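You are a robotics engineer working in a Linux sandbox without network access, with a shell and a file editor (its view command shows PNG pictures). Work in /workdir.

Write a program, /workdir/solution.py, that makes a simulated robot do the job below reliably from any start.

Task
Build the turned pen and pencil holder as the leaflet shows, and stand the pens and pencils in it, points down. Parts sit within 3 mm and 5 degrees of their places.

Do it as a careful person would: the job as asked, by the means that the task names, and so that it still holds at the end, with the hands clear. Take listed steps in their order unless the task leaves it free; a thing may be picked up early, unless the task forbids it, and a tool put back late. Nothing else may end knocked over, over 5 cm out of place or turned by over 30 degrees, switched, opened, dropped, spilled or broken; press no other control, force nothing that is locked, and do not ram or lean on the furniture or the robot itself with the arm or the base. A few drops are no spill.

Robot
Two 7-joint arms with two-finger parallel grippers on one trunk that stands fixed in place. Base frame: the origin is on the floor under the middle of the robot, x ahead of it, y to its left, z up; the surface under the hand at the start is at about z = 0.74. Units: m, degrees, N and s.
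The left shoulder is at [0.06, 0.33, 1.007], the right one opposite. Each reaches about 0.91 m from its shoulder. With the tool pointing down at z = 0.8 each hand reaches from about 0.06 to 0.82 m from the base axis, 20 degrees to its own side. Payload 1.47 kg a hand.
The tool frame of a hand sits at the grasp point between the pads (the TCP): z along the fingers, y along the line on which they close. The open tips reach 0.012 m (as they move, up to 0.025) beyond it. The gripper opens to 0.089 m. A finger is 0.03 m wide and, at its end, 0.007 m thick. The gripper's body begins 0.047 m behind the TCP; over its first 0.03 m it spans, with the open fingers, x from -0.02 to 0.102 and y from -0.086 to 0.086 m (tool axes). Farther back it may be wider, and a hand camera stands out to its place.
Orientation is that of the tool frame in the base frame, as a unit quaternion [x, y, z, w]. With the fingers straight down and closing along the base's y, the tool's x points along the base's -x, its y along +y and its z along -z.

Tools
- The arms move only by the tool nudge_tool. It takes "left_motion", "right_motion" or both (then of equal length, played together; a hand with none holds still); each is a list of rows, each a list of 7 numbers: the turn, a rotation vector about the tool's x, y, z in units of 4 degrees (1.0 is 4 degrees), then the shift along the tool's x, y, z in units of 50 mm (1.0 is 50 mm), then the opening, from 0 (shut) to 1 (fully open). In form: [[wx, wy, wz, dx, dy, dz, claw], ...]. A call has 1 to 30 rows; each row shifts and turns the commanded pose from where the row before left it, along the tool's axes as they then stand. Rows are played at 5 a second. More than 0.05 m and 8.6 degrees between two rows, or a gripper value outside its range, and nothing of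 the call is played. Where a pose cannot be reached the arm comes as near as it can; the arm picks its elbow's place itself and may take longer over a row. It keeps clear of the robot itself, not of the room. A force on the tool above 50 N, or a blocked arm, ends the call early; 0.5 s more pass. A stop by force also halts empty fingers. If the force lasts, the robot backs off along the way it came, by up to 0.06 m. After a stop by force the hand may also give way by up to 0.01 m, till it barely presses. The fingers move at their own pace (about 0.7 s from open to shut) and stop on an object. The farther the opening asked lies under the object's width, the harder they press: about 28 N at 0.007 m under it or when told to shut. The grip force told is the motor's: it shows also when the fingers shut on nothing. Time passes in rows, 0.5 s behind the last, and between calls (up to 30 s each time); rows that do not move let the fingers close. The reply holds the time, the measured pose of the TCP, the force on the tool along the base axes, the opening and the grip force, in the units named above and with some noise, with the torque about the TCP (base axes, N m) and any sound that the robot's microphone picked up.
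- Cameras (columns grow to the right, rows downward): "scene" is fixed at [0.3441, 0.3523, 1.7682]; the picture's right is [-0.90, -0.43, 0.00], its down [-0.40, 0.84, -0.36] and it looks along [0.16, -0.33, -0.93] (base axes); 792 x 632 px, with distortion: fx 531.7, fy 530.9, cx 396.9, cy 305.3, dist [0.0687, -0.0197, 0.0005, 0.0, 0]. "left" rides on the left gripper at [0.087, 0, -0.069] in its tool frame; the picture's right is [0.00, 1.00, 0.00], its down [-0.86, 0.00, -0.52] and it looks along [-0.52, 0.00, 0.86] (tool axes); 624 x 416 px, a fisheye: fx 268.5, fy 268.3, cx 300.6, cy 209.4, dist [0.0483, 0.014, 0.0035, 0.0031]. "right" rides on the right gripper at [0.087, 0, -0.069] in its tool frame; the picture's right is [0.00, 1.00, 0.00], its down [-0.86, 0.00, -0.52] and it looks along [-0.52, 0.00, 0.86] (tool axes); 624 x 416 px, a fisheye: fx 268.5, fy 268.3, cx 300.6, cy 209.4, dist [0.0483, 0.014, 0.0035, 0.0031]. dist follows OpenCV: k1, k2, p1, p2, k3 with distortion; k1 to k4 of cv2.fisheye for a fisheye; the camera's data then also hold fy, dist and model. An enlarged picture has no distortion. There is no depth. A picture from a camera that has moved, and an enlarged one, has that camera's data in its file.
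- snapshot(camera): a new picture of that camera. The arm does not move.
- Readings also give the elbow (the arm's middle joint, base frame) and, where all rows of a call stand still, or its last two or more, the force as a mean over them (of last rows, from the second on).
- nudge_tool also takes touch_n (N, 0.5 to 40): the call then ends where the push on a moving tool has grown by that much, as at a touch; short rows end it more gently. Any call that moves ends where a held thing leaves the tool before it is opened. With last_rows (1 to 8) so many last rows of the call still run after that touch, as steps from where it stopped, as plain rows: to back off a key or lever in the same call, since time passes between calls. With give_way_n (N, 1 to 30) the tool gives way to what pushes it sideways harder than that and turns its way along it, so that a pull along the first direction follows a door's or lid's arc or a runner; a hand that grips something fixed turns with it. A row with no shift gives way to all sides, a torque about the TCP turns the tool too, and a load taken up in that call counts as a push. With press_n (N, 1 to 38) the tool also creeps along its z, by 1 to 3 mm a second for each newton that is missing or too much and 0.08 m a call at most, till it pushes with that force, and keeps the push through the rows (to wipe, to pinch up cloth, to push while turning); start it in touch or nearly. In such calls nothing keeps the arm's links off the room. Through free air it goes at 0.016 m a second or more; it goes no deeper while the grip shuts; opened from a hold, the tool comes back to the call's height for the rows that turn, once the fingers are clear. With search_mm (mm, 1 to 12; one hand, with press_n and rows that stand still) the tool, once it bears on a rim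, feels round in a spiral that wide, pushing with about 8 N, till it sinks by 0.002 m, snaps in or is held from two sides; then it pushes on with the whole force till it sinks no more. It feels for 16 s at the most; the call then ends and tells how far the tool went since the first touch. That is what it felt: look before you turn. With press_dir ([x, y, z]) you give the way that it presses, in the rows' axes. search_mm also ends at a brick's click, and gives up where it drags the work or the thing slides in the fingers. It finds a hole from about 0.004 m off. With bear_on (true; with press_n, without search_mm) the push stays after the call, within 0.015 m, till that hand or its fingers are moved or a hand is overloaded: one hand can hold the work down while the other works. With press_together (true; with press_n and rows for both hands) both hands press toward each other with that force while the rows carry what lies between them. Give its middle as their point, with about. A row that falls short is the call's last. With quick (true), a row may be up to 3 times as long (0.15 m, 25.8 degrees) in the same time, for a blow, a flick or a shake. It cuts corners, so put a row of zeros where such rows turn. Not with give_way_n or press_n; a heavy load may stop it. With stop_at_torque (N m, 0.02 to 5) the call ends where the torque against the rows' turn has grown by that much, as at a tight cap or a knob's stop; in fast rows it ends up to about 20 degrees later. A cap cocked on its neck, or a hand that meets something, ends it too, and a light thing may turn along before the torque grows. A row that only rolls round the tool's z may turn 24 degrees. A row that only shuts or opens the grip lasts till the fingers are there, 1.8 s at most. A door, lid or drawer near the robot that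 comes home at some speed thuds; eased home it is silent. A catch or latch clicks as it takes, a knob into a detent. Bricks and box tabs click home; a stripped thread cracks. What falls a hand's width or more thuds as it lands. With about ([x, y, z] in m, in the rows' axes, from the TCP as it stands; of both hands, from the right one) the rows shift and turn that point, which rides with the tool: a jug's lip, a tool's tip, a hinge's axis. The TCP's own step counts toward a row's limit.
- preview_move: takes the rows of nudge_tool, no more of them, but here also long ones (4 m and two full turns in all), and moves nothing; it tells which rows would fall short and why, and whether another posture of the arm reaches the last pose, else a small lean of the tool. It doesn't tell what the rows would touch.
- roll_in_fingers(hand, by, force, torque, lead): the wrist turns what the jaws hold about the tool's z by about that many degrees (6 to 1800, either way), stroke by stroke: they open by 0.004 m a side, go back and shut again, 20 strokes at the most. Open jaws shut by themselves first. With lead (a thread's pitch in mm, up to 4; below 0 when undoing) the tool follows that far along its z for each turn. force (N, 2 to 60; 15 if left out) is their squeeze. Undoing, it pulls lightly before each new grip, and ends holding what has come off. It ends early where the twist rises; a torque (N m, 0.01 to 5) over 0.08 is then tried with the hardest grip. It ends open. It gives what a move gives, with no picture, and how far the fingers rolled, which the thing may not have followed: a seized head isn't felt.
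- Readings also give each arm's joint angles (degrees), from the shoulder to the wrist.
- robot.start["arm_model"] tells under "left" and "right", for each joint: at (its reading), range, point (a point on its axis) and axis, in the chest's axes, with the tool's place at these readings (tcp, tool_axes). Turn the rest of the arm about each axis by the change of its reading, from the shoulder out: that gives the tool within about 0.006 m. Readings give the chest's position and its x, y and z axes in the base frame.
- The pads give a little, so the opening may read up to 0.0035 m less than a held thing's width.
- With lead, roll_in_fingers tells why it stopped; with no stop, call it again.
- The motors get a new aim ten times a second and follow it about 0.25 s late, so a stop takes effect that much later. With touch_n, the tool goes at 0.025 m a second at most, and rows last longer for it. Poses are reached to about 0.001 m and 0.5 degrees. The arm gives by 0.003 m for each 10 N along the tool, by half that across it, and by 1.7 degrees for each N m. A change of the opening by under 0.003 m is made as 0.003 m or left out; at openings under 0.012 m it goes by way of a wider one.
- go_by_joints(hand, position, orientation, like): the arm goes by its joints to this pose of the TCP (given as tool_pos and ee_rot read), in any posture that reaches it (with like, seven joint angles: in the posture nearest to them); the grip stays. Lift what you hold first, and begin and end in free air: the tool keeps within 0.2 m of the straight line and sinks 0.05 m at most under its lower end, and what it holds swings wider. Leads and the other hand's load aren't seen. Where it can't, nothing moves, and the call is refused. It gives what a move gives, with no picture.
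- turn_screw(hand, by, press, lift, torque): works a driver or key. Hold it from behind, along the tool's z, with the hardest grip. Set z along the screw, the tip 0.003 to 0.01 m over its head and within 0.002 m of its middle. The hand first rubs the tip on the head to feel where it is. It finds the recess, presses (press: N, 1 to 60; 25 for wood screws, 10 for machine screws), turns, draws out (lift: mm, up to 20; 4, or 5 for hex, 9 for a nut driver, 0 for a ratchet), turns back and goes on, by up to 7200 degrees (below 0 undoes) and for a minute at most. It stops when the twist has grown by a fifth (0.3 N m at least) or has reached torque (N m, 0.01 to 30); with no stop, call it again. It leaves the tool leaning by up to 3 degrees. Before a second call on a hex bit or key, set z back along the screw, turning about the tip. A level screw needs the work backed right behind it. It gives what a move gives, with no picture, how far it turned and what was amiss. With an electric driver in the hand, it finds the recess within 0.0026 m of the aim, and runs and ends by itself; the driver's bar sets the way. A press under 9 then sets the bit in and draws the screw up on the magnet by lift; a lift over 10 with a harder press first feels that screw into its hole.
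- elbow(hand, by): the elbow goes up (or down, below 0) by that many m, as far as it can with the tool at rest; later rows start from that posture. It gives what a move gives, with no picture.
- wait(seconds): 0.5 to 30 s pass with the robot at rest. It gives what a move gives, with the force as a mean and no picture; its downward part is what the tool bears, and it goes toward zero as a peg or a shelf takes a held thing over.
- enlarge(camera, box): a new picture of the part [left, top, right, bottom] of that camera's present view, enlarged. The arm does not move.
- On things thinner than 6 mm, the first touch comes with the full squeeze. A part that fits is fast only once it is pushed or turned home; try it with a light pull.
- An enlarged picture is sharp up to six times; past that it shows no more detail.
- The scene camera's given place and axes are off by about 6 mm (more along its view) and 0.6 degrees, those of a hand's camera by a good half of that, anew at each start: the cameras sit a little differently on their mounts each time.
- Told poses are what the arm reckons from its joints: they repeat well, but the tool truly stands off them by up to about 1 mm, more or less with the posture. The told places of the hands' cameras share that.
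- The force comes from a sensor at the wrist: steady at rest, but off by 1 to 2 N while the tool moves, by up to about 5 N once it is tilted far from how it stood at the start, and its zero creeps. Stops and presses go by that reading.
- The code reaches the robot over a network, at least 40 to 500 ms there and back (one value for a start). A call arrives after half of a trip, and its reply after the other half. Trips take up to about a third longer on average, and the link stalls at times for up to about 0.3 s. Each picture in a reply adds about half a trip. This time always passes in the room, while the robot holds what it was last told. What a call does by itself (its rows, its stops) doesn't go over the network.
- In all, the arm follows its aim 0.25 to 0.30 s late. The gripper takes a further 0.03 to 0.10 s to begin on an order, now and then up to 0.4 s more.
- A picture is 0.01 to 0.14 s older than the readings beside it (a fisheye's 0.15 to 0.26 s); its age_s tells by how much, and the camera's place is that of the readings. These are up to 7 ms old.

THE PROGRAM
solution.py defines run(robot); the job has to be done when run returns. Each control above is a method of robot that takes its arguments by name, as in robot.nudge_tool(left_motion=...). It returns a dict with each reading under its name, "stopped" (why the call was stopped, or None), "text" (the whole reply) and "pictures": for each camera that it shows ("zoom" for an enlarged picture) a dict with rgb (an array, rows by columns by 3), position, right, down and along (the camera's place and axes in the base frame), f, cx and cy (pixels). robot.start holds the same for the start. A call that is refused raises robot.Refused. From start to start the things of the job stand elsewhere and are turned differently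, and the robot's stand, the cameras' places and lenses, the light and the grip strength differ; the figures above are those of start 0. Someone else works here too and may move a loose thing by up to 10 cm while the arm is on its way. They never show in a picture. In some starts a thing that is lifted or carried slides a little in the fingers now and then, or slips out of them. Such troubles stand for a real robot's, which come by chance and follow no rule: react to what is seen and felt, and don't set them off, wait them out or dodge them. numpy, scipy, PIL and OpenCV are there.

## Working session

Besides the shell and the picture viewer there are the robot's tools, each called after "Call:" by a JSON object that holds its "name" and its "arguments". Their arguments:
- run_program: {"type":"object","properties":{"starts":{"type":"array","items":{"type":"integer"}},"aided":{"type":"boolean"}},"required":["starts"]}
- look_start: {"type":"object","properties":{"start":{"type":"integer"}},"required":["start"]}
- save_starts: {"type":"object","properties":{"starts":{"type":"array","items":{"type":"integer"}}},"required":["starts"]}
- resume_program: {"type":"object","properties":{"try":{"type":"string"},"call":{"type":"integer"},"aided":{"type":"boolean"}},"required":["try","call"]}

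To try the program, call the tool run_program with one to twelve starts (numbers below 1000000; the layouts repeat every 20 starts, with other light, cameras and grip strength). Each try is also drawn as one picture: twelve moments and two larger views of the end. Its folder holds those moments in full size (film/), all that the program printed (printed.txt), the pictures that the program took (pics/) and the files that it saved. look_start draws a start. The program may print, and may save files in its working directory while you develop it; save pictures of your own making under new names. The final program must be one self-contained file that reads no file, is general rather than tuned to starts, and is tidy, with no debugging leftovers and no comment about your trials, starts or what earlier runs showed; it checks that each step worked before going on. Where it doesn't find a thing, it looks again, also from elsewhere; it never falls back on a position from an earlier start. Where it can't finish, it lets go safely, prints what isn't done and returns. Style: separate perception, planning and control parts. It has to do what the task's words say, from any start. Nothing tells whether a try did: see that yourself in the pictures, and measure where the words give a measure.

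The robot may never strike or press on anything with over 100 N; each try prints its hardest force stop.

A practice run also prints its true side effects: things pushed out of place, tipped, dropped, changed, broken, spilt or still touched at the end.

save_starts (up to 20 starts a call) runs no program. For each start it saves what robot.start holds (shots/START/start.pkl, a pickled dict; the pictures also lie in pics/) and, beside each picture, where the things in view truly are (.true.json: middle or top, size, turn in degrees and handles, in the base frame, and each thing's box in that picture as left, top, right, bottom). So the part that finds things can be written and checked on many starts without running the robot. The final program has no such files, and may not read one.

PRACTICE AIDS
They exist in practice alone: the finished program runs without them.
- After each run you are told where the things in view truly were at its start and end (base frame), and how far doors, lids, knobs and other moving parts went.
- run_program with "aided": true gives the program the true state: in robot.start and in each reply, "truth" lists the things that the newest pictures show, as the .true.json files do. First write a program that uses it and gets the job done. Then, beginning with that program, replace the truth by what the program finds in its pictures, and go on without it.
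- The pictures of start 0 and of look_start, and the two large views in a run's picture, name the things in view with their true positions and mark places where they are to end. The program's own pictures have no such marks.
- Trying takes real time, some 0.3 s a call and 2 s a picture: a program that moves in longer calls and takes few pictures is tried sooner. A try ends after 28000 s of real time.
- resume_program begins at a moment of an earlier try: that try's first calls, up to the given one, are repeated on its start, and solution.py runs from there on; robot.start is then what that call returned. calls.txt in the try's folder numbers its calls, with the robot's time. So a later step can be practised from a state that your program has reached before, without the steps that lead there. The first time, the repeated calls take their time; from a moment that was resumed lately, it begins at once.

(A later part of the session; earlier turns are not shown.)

View /workdir/runs/002_start0/film.png

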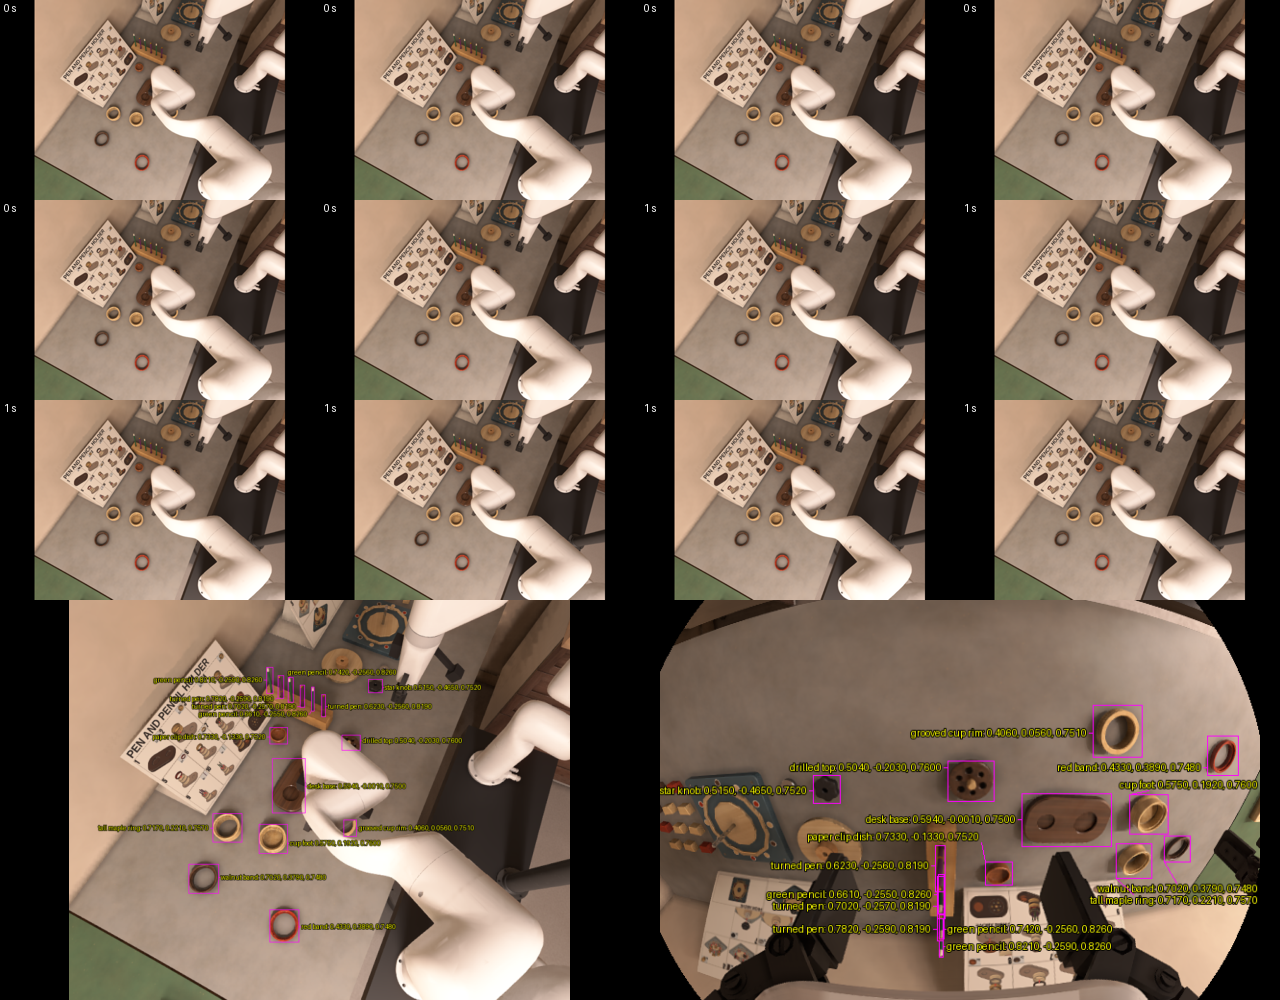

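View /workdir/runs/002_start0/pics/001_zoom.png

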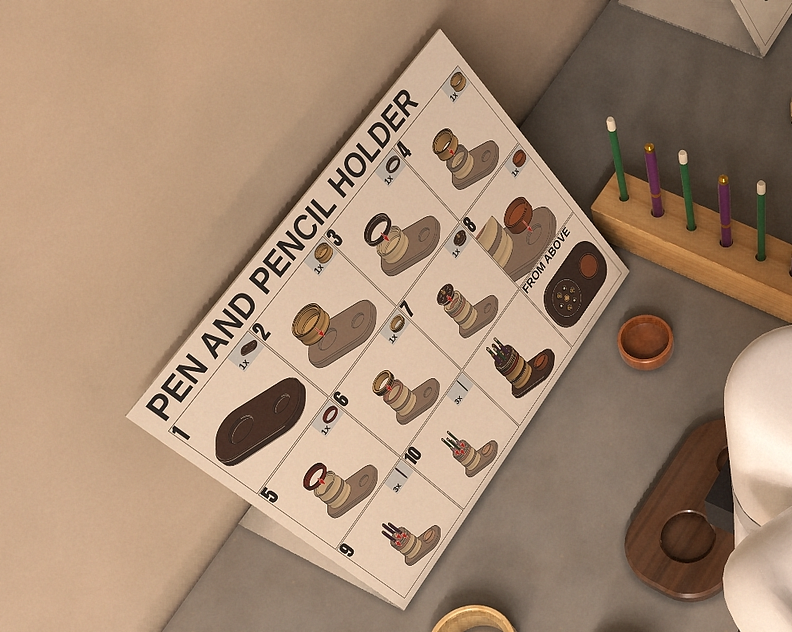

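View /workdir/runs/002_start0/pics/002_zoom.png

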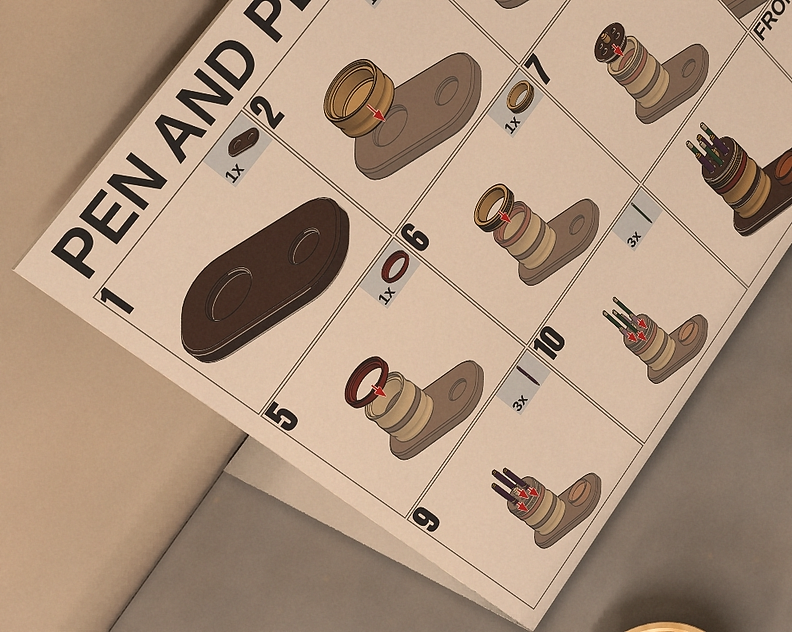

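View /workdir/runs/002_start0/pics/003_zoom.png

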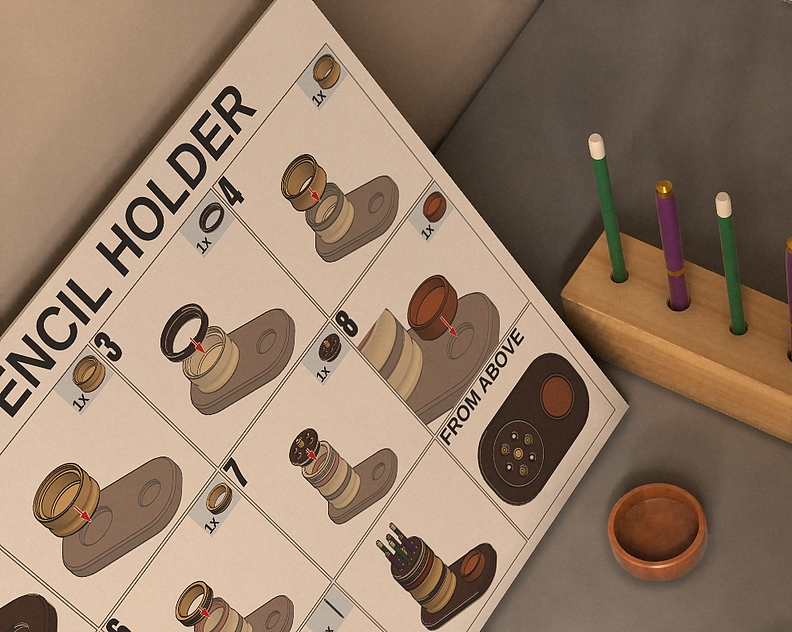

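```bash
cd /workdir && mkdir -p dev && cat > dev/lay.py <<'E'
import pickle, json, numpy as np, cv2
ims=[]
for s in range(20):
    d=pickle.load(open(f'shots/{s}/start.pkl','rb'))
    T={}
    allt=[]
    for c in ['scene','left','right']:
        for t in json.load(open(f'shots/{s}/pics/000_{c}.true.json'))['things']:
            key=(t['name'],tuple(t['centre']))
            if key not in T: T[key]=t
    print('start',s,d['left_tool_pos'],d['right_tool_pos'],d['chest position'], d['pictures']['scene']['position'], d['pictures']['scene']['along'])
    print('   ', '; '.join(f"{t['name']} {t['centre'][0]:.3f},{t['centre'][1]:.3f},{t['foot_top_z'][0]} y{t['yaw']:.0f}" for t in T.values()))
    im=d['pictures']['scene']['rgb'].copy()
    cv2.putText(im,str(s),(10,40),0,1.3,(0,0,255),3)
    ims.append(im)
for k in range(0,20,4):
    m=np.vstack([np.hstack(ims[k:k+2]),np.hstack(ims[k+2:k+4])])
    cv2.imwrite(f'dev/lay{k}.png',m[:,:,::-1])
print(d.keys())
E
python3 dev/lay.py
```

```text
start 0 [0.4492, 0.111, 1.0133] [0.3961, -0.2391, 1.0812] [0.0, 0.0, 1.007] [0.3441 0.3523 1.7682] [ 0.1565 -0.3267 -0.9321]
    desk base 0.594,-0.001,0.74 y-93; cup foot 0.575,0.192,0.74 y80; walnut band 0.702,0.379,0.74 y139; tall maple ring 0.717,0.221,0.74 y-96; red band 0.433,0.389,0.74 y44; grooved cup rim 0.406,0.056,0.74 y76; drilled top 0.504,-0.203,0.74 y-49; paper clip dish 0.733,-0.133,0.74 y-149; turned pen 0.623,-0.256,0.746 y89; green pencil 0.661,-0.255,0.746 y89; turned pen 0.702,-0.257,0.746 y89; green pencil 0.742,-0.256,0.746 y89; turned pen 0.782,-0.259,0.746 y89; green pencil 0.821,-0.259,0.746 y89; star knob 0.515,-0.465,0.74 y90
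start 1 [0.4426, 0.1357, 1.0481] [0.4262, -0.1808, 1.0054] [-0.0001, 0.0, 1.0071] [0.1549 0.164  2.0893] [ 0.308  -0.1067 -0.9454]
    desk base 0.578,0.050,0.74 y-88; cup foot 0.501,0.240,0.74 y-5; walnut band 0.729,0.324,0.74 y-76; tall maple ring 0.616,0.212,0.74 y103; red band 0.477,0.418,0.74 y-122; grooved cup rim 0.724,0.071,0.74 y142; drilled top 0.457,-0.180,0.74 y-113; paper clip dish 0.407,0.106,0.74 y-132; turned pen 0.563,-0.251,0.746 y119; green pencil 0.596,-0.231,0.746 y119; turned pen 0.631,-0.212,0.746 y119; green pencil 0.666,-0.191,0.746 y119; turned pen 0.702,-0.174,0.746 y119; green pencil 0.736,-0.154,0.746 y119; drying block 0.650,-0.202,0.74 y-61; star knob 0.515,-0.415,0.74 y90
start 2 [0.442, 0.1385, 1.0564] [0.33, -0.6264, 1.0497] [0.0002, -0.0, 1.0068] [ 0.0947 -0.7929  2.0378] [ 0.3327  0.532  -0.7786]
    desk base 0.548,0.022,0.74 y-178; cup foot 0.804,0.398,0.74 y-35; walnut band 0.730,0.269,0.74 y-49; tall maple ring 0.602,0.160,0.74 y80; red band 0.444,0.184,0.74 y-162; grooved cup rim 0.754,0.078,0.74 y-65; drilled top 0.742,-0.101,0.74 y43; paper clip dish 0.701,-0.298,0.74 y-172; turned pen 0.556,-0.208,0.746 y91; green pencil 0.595,-0.206,0.746 y91; turned pen 0.635,-0.206,0.746 y91; green pencil 0.675,-0.203,0.746 y91; turned pen 0.715,-0.204,0.746 y91; green pencil 0.755,-0.203,0.746 y91; steel collar 0.565,-0.505,0.74 y90; star knob 0.565,-0.415,0.74 y90
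start 3 [0.4622, 0.023, 0.9955] [0.4122, -0.3396, 1.0485] [-0.0, -0.0001, 1.0069] [ 0.4069 -0.0133  1.8352] [ 1.282e-01 -8.000e-04 -9.917e-01]
    desk base 0.648,-0.031,0.74 y-87; cup foot 0.455,0.026,0.74 y85; walnut band 0.783,0.354,0.74 y29; tall maple ring 0.769,-0.080,0.74 y89; red band 0.445,0.340,0.74 y-4; grooved cup rim 0.618,0.229,0.74 y-86; drilled top 0.449,-0.311,0.74 y159; paper clip dish 0.574,-0.194,0.74 y177; turned pen 0.584,-0.305,0.746 y98; green pencil 0.622,-0.298,0.746 y98; turned pen 0.662,-0.293,0.746 y98; green pencil 0.702,-0.286,0.746 y98; turned pen 0.741,-0.283,0.746 y98; green pencil 0.781,-0.277,0.746 y98; star knob 0.565,-0.465,0.74 y90; drying block 0.683,-0.290,0.74 y-82
start 4 [0.4488, 0.1108, 1.0466] [0.378, -0.2665, 1.0852] [-0.0, 0.0, 1.007] [ 0.1549 -0.0779  1.773 ] [ 0.3542  0.0082 -0.9352]
    desk base 0.649,-0.137,0.74 y-11; cup foot 0.383,0.150,0.74 y114; walnut band 0.658,0.150,0.74 y-74; tall maple ring 0.508,0.127,0.74 y159; red band 0.589,0.278,0.74 y-104; grooved cup rim 0.588,0.001,0.74 y74; drilled top 0.438,-0.056,0.74 y24; paper clip dish 0.404,-0.208,0.74 y41; turned pen 0.624,-0.294,0.746 y69; green pencil 0.661,-0.307,0.746 y69; turned pen 0.698,-0.321,0.746 y69; green pencil 0.736,-0.334,0.746 y69; turned pen 0.773,-0.350,0.746 y69; green pencil 0.810,-0.364,0.746 y69; star knob 0.515,-0.515,0.74 y90
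start 5 [0.3908, 0.03, 1.0638] [0.2606, -0.6768, 1.0986] [0.0, -0.0003, 1.0069] [ 0.2922 -0.4187  1.9081] [ 0.2628  0.2286 -0.9374]
    desk base 0.498,-0.093,0.74 y-172; cup foot 0.506,0.069,0.74 y82; walnut band 0.620,0.250,0.74 y-128; tall maple ring 0.677,0.122,0.74 y179; red band 0.689,-0.020,0.74 y96; grooved cup rim 0.705,-0.143,0.74 y78; drilled top 0.639,-0.269,0.74 y-96; paper clip dish 0.795,-0.430,0.74 y2; turned pen 0.493,-0.365,0.746 y90; green pencil 0.532,-0.364,0.746 y90; turned pen 0.572,-0.364,0.746 y90; green pencil 0.612,-0.363,0.746 y90; turned pen 0.652,-0.365,0.746 y90; green pencil 0.692,-0.365,0.746 y90
start 6 [0.3666, 0.137, 1.0812] [0.4285, -0.1749, 1.0528] [-0.0, -0.0001, 1.0071] [0.3676 0.0934 1.8034] [ 0.1449  0.0116 -0.9894]
    desk base 0.663,0.146,0.74 y-7; cup foot 0.538,0.310,0.74 y44; walnut band 0.725,0.489,0.74 y-151; tall maple ring 0.468,0.141,0.74 y-80; red band 0.539,0.450,0.74 y-54; grooved cup rim 0.695,0.308,0.74 y160; drilled top 0.694,-0.062,0.74 y37; paper clip dish 0.381,0.026,0.74 y-26; turned pen 0.485,-0.178,0.746 y88; green pencil 0.524,-0.178,0.746 y88; turned pen 0.564,-0.180,0.746 y88; green pencil 0.604,-0.179,0.746 y88; turned pen 0.644,-0.182,0.746 y88; green pencil 0.684,-0.183,0.746 y88; drying block 0.585,-0.180,0.74 y-92; star knob 0.515,-0.365,0.74 y90
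start 7 [0.3694, 0.1301, 1.078] [0.3551, -0.6004, 1.0952] [-0.0001, 0.0001, 1.007] [ 0.3011 -0.1271  1.9502] [ 0.2425  0.1572 -0.9573]
    desk base 0.570,0.100,0.74 y-90; cup foot 0.390,0.217,0.74 y174; walnut band 0.594,0.448,0.74 y132; tall maple ring 0.573,0.280,0.74 y-152; red band 0.451,0.390,0.74 y79; grooved cup rim 0.702,0.190,0.74 y-156; drilled top 0.701,-0.049,0.74 y-92; paper clip dish 0.345,0.084,0.74 y-34; turned pen 0.553,-0.159,0.746 y64; green pencil 0.588,-0.174,0.746 y64; turned pen 0.624,-0.192,0.746 y64; green pencil 0.661,-0.208,0.746 y64; turned pen 0.696,-0.227,0.746 y64; green pencil 0.732,-0.244,0.746 y64; steel collar 0.515,-0.455,0.74 y90; padauk segment 0.500,-0.820,0.74 y-1
start 8 [0.4604, 0.0445, 0.9948] [0.4611, -0.3933, 1.051] [-0.0001, -0.0001, 1.007] [ 0.3988 -0.1633  1.7642] [ 0.1124 -0.0017 -0.9937]
    desk base 0.598,-0.142,0.74 y-85; cup foot 0.446,-0.095,0.74 y171; walnut band 0.608,0.193,0.74 y27; tall maple ring 0.489,0.041,0.74 y-84; red band 0.406,0.163,0.74 y-81; grooved cup rim 0.725,-0.102,0.74 y11; drilled top 0.457,-0.275,0.74 y135; paper clip dish 0.737,-0.236,0.74 y-93; turned pen 0.619,-0.418,0.746 y111; green pencil 0.654,-0.403,0.746 y111; turned pen 0.692,-0.389,0.746 y111; green pencil 0.729,-0.373,0.746 y111; turned pen 0.767,-0.361,0.746 y111; green pencil 0.804,-0.346,0.746 y111; star knob 0.515,-0.565,0.74 y90; drying block 0.712,-0.381,0.74 y-69
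start 9 [0.4214, 0.1908, 1.0829] [0.4153, -0.2045, 1.0264] [-0.0002, 0.0001, 1.007] [0.4466 0.1217 1.7476] [ 0.111  -0.0445 -0.9928]
    desk base 0.490,0.045,0.74 y169; cup foot 0.634,0.238,0.74 y151; walnut band 0.628,0.399,0.74 y-13; tall maple ring 0.752,0.350,0.74 y-101; red band 0.658,0.123,0.74 y-7; grooved cup rim 0.508,0.265,0.74 y-23; drilled top 0.725,-0.045,0.74 y-98; paper clip dish 0.487,-0.154,0.74 y24; turned pen 0.580,-0.158,0.746 y89; green pencil 0.618,-0.158,0.746 y89; turned pen 0.659,-0.159,0.746 y89; green pencil 0.699,-0.158,0.746 y89; turned pen 0.739,-0.161,0.746 y89; green pencil 0.778,-0.162,0.746 y89; star knob 0.565,-0.365,0.74 y90; drying block 0.680,-0.159,0.74 y-91
start 10 [0.4593, 0.0602, 1.0181] [0.4033, -0.3521, 1.1014] [-0.0, 0.0001, 1.0071] [0.326  0.7355 1.4203] [ 0.2311 -0.7504 -0.6192]
    desk base 0.561,-0.060,0.74 y-89; cup foot 0.397,-0.016,0.74 y-73; walnut band 0.696,0.350,0.74 y-90; tall maple ring 0.666,0.165,0.74 y32; red band 0.536,0.186,0.74 y76; grooved cup rim 0.719,-0.095,0.74 y-162; drilled top 0.686,-0.240,0.74 y-149; paper clip dish 0.679,0.017,0.74 y149; turned pen 0.522,-0.342,0.746 y87; green pencil 0.560,-0.342,0.746 y87; turned pen 0.600,-0.344,0.746 y87; green pencil 0.641,-0.344,0.746 y87; turned pen 0.680,-0.348,0.746 y87; green pencil 0.720,-0.349,0.746 y87; star knob 0.515,-0.515,0.74 y90; drying block 0.622,-0.345,0.74 y-93
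start 11 [0.4075, 0.2185, 1.0762] [0.3516, -0.6046, 1.087] [-0.0001, -0.0, 1.007] [ 0.2222 -0.2826  1.9236] [ 0.2478  0.2705 -0.9303]
    desk base 0.534,0.088,0.74 y176; cup foot 0.522,0.251,0.74 y89; walnut band 0.572,0.483,0.74 y-162; tall maple ring 0.697,0.283,0.74 y66; red band 0.323,0.307,0.74 y-152; grooved cup rim 0.730,0.094,0.74 y111; drilled top 0.316,-0.073,0.74 y56; paper clip dish 0.732,-0.038,0.74 y44; turned pen 0.549,-0.197,0.746 y86; green pencil 0.587,-0.199,0.746 y86; turned pen 0.627,-0.202,0.746 y86; green pencil 0.668,-0.204,0.746 y86; turned pen 0.707,-0.208,0.746 y86; green pencil 0.747,-0.211,0.746 y86; steel collar 0.515,-0.455,0.74 y90; padauk segment 0.500,-0.820,0.74 y-1
start 12 [0.3832, 0.0815, 1.0855] [0.4157, -0.2032, 1.0794] [-0.0001, -0.0002, 1.0069] [0.3839 0.1491 1.7702] [ 0.1678 -0.1392 -0.9759]
    desk base 0.489,0.002,0.74 y-8; cup foot 0.409,0.220,0.74 y-13; walnut band 0.628,0.337,0.74 y74; tall maple ring 0.524,0.145,0.74 y97; red band 0.479,0.396,0.74 y-88; grooved cup rim 0.666,0.173,0.74 y1; drilled top 0.690,-0.093,0.74 y-173; paper clip dish 0.404,-0.158,0.74 y-128; turned pen 0.528,-0.266,0.746 y94; green pencil 0.566,-0.262,0.746 y94; turned pen 0.606,-0.259,0.746 y94; green pencil 0.646,-0.254,0.746 y94; turned pen 0.686,-0.253,0.746 y94; green pencil 0.726,-0.249,0.746 y94; drying block 0.627,-0.257,0.74 y-86; star knob 0.515,-0.415,0.74 y90
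start 13 [0.4209, 0.1924, 1.0155] [0.3463, -0.6102, 1.0133] [0.0001, 0.0001, 1.007] [0.3063 0.0035 1.9609] [ 0.2294  0.0556 -0.9718]
    desk base 0.576,0.070,0.74 y-51; cup foot 0.561,0.249,0.74 y148; walnut band 0.739,0.418,0.74 y77; tall maple ring 0.678,0.267,0.74 y86; red band 0.603,0.489,0.74 y104; grooved cup rim 0.768,0.154,0.74 y-75; drilled top 0.678,-0.274,0.74 y70; paper clip dish 0.797,-0.078,0.74 y82; turned pen 0.490,-0.105,0.746 y85; green pencil 0.529,-0.108,0.746 y85; turned pen 0.569,-0.111,0.746 y85; green pencil 0.609,-0.113,0.746 y85; turned pen 0.649,-0.118,0.746 y85; green pencil 0.688,-0.121,0.746 y85; steel collar 0.565,-0.505,0.74 y90; star knob 0.565,-0.415,0.74 y90
start 14 [0.457, 0.2295, 1.0479] [0.3718, -0.1224, 1.0755] [-0.0001, -0.0001, 1.0071] [0.2984 0.2047 1.8551] [ 0.2097 -0.0464 -0.9767]
    desk base 0.620,0.150,0.74 y-90; cup foot 0.598,0.370,0.74 y178; walnut band 0.747,0.547,0.74 y36; tall maple ring 0.449,0.174,0.74 y-143; red band 0.370,0.335,0.74 y98; grooved cup rim 0.727,0.315,0.74 y152; drilled top 0.764,0.025,0.74 y155; paper clip dish 0.889,-0.079,0.74 y57; turned pen 0.565,-0.172,0.746 y110; green pencil 0.601,-0.157,0.746 y110; turned pen 0.638,-0.144,0.746 y110; green pencil 0.676,-0.128,0.746 y110; turned pen 0.714,-0.116,0.746 y110; green pencil 0.751,-0.102,0.746 y110; star knob 0.565,-0.315,0.74 y90; drying block 0.658,-0.136,0.74 y-70
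start 15 [0.4515, 0.1028, 1.0028] [0.5202, -0.3111, 1.0262] [0.0001, 0.0, 1.0072] [0.3427 0.8248 1.4046] [ 0.2044 -0.7561 -0.6218]
    desk base 0.606,-0.019,0.74 y-87; cup foot 0.509,0.151,0.74 y-81; walnut band 0.620,0.426,0.74 y-33; tall maple ring 0.672,0.195,0.74 y-10; red band 0.377,0.273,0.74 y-75; grooved cup rim 0.430,-0.059,0.74 y114; drilled top 0.731,-0.142,0.74 y168; paper clip dish 0.737,-0.014,0.74 y-170; turned pen 0.526,-0.292,0.746 y99; green pencil 0.564,-0.285,0.746 y99; turned pen 0.604,-0.279,0.746 y99; green pencil 0.644,-0.271,0.746 y99; turned pen 0.683,-0.266,0.746 y99; green pencil 0.722,-0.259,0.746 y99; drying block 0.625,-0.275,0.74 y-81; star knob 0.515,-0.465,0.74 y90
start 16 [0.4204, 0.1931, 1.027] [0.5803, -0.293, 1.0025] [-0.0001, -0.0, 1.0071] [0.4116 0.4477 1.7629] [ 0.1107 -0.349  -0.9306]
    desk base 0.600,0.114,0.74 y-10; cup foot 0.508,0.286,0.74 y-130; walnut band 0.677,0.452,0.74 y-170; tall maple ring 0.692,0.287,0.74 y165; red band 0.428,0.414,0.74 y-90; grooved cup rim 0.776,0.065,0.74 y163; drilled top 0.758,-0.074,0.74 y-103; paper clip dish 0.762,-0.210,0.74 y51; turned pen 0.455,-0.179,0.746 y82; green pencil 0.494,-0.183,0.746 y82; turned pen 0.534,-0.189,0.746 y82; green pencil 0.574,-0.193,0.746 y82; turned pen 0.613,-0.200,0.746 y82; green pencil 0.652,-0.206,0.746 y82; star knob 0.565,-0.365,0.74 y90; drying block 0.555,-0.192,0.74 y-98
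start 17 [0.3847, 0.0727, 1.0651] [0.3945, -0.2434, 1.1016] [-0.0002, -0.0001, 1.007] [0.3801 0.1194 1.778 ] [ 0.099  -0.1187 -0.988 ]
    desk base 0.421,-0.099,0.74 y166; cup foot 0.454,0.126,0.74 y-134; walnut band 0.554,0.363,0.74 y42; tall maple ring 0.684,0.203,0.74 y92; red band 0.428,0.384,0.74 y-90; grooved cup rim 0.647,0.039,0.74 y-171; drilled top 0.708,-0.133,0.74 y-85; paper clip dish 0.418,-0.243,0.74 y-118; turned pen 0.542,-0.231,0.746 y88; green pencil 0.580,-0.231,0.746 y88; turned pen 0.620,-0.233,0.746 y88; green pencil 0.661,-0.233,0.746 y88; turned pen 0.700,-0.236,0.746 y88; green pencil 0.740,-0.237,0.746 y88; drying block 0.642,-0.233,0.74 y-92; star knob 0.515,-0.465,0.74 y90
start 18 [0.4533, 0.0937, 0.9935] [0.4164, -0.334, 1.0186] [-0.0001, -0.0001, 1.0071] [ 0.3353 -0.0766  1.8574] [ 0.1978 -0.0215 -0.98  ]
    desk base 0.459,-0.062,0.74 y-68; cup foot 0.415,0.138,0.74 y-62; walnut band 0.755,0.314,0.74 y82; tall maple ring 0.603,0.164,0.74 y120; red band 0.477,0.309,0.74 y-87; grooved cup rim 0.615,0.029,0.74 y97; drilled top 0.817,-0.309,0.74 y164; paper clip dish 0.424,-0.258,0.74 y34; turned pen 0.517,-0.258,0.746 y97; green pencil 0.556,-0.252,0.746 y97; turned pen 0.596,-0.247,0.746 y97; green pencil 0.635,-0.240,0.746 y97; turned pen 0.675,-0.237,0.746 y97; green pencil 0.714,-0.232,0.746 y97; star knob 0.515,-0.465,0.74 y90; drying block 0.616,-0.244,0.74 y-83
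start 19 [0.4222, 0.1894, 1.0665] [0.4493, -0.6684, 1.0019] [-0.0001, -0.0001, 1.007] [ 0.0163 -0.2622  2.2416] [ 0.3349  0.2322 -0.9132]
    desk base 0.517,0.138,0.74 y-37; cup foot 0.724,0.098,0.74 y76; walnut band 0.725,0.356,0.74 y88; tall maple ring 0.434,0.384,0.74 y107; red band 0.594,0.309,0.74 y3; grooved cup rim 0.727,0.240,0.74 y-21; drilled top 0.741,-0.298,0.74 y11; paper clip dish 0.399,-0.246,0.74 y-125; turned pen 0.466,-0.106,0.746 y80; green pencil 0.504,-0.112,0.746 y80; turned pen 0.543,-0.119,0.746 y80; green pencil 0.583,-0.125,0.746 y80; turned pen 0.622,-0.134,0.746 y80; green pencil 0.661,-0.141,0.746 y80; steel collar 0.565,-0.505,0.74 y90; padauk segment 0.550,-0.870,0.74 y-1
dict_keys(['stopped', 'text', 'clock', 'left_tool_pos', 'left_ee_rot', 'left_contact_force', 'left_wrist_torque', 'left_grip_width', 'left_grasp_force', 'left_joint angles', 'left_elbow', 'right_tool_pos', 'right_ee_rot', 'right_contact_force', 'right_wrist_torque', 'right_grip_width', 'right_grasp_force', 'right_joint angles', 'right_elbow', 'chest position', 'chest axes', 'pictures', 'arm_model'])
```

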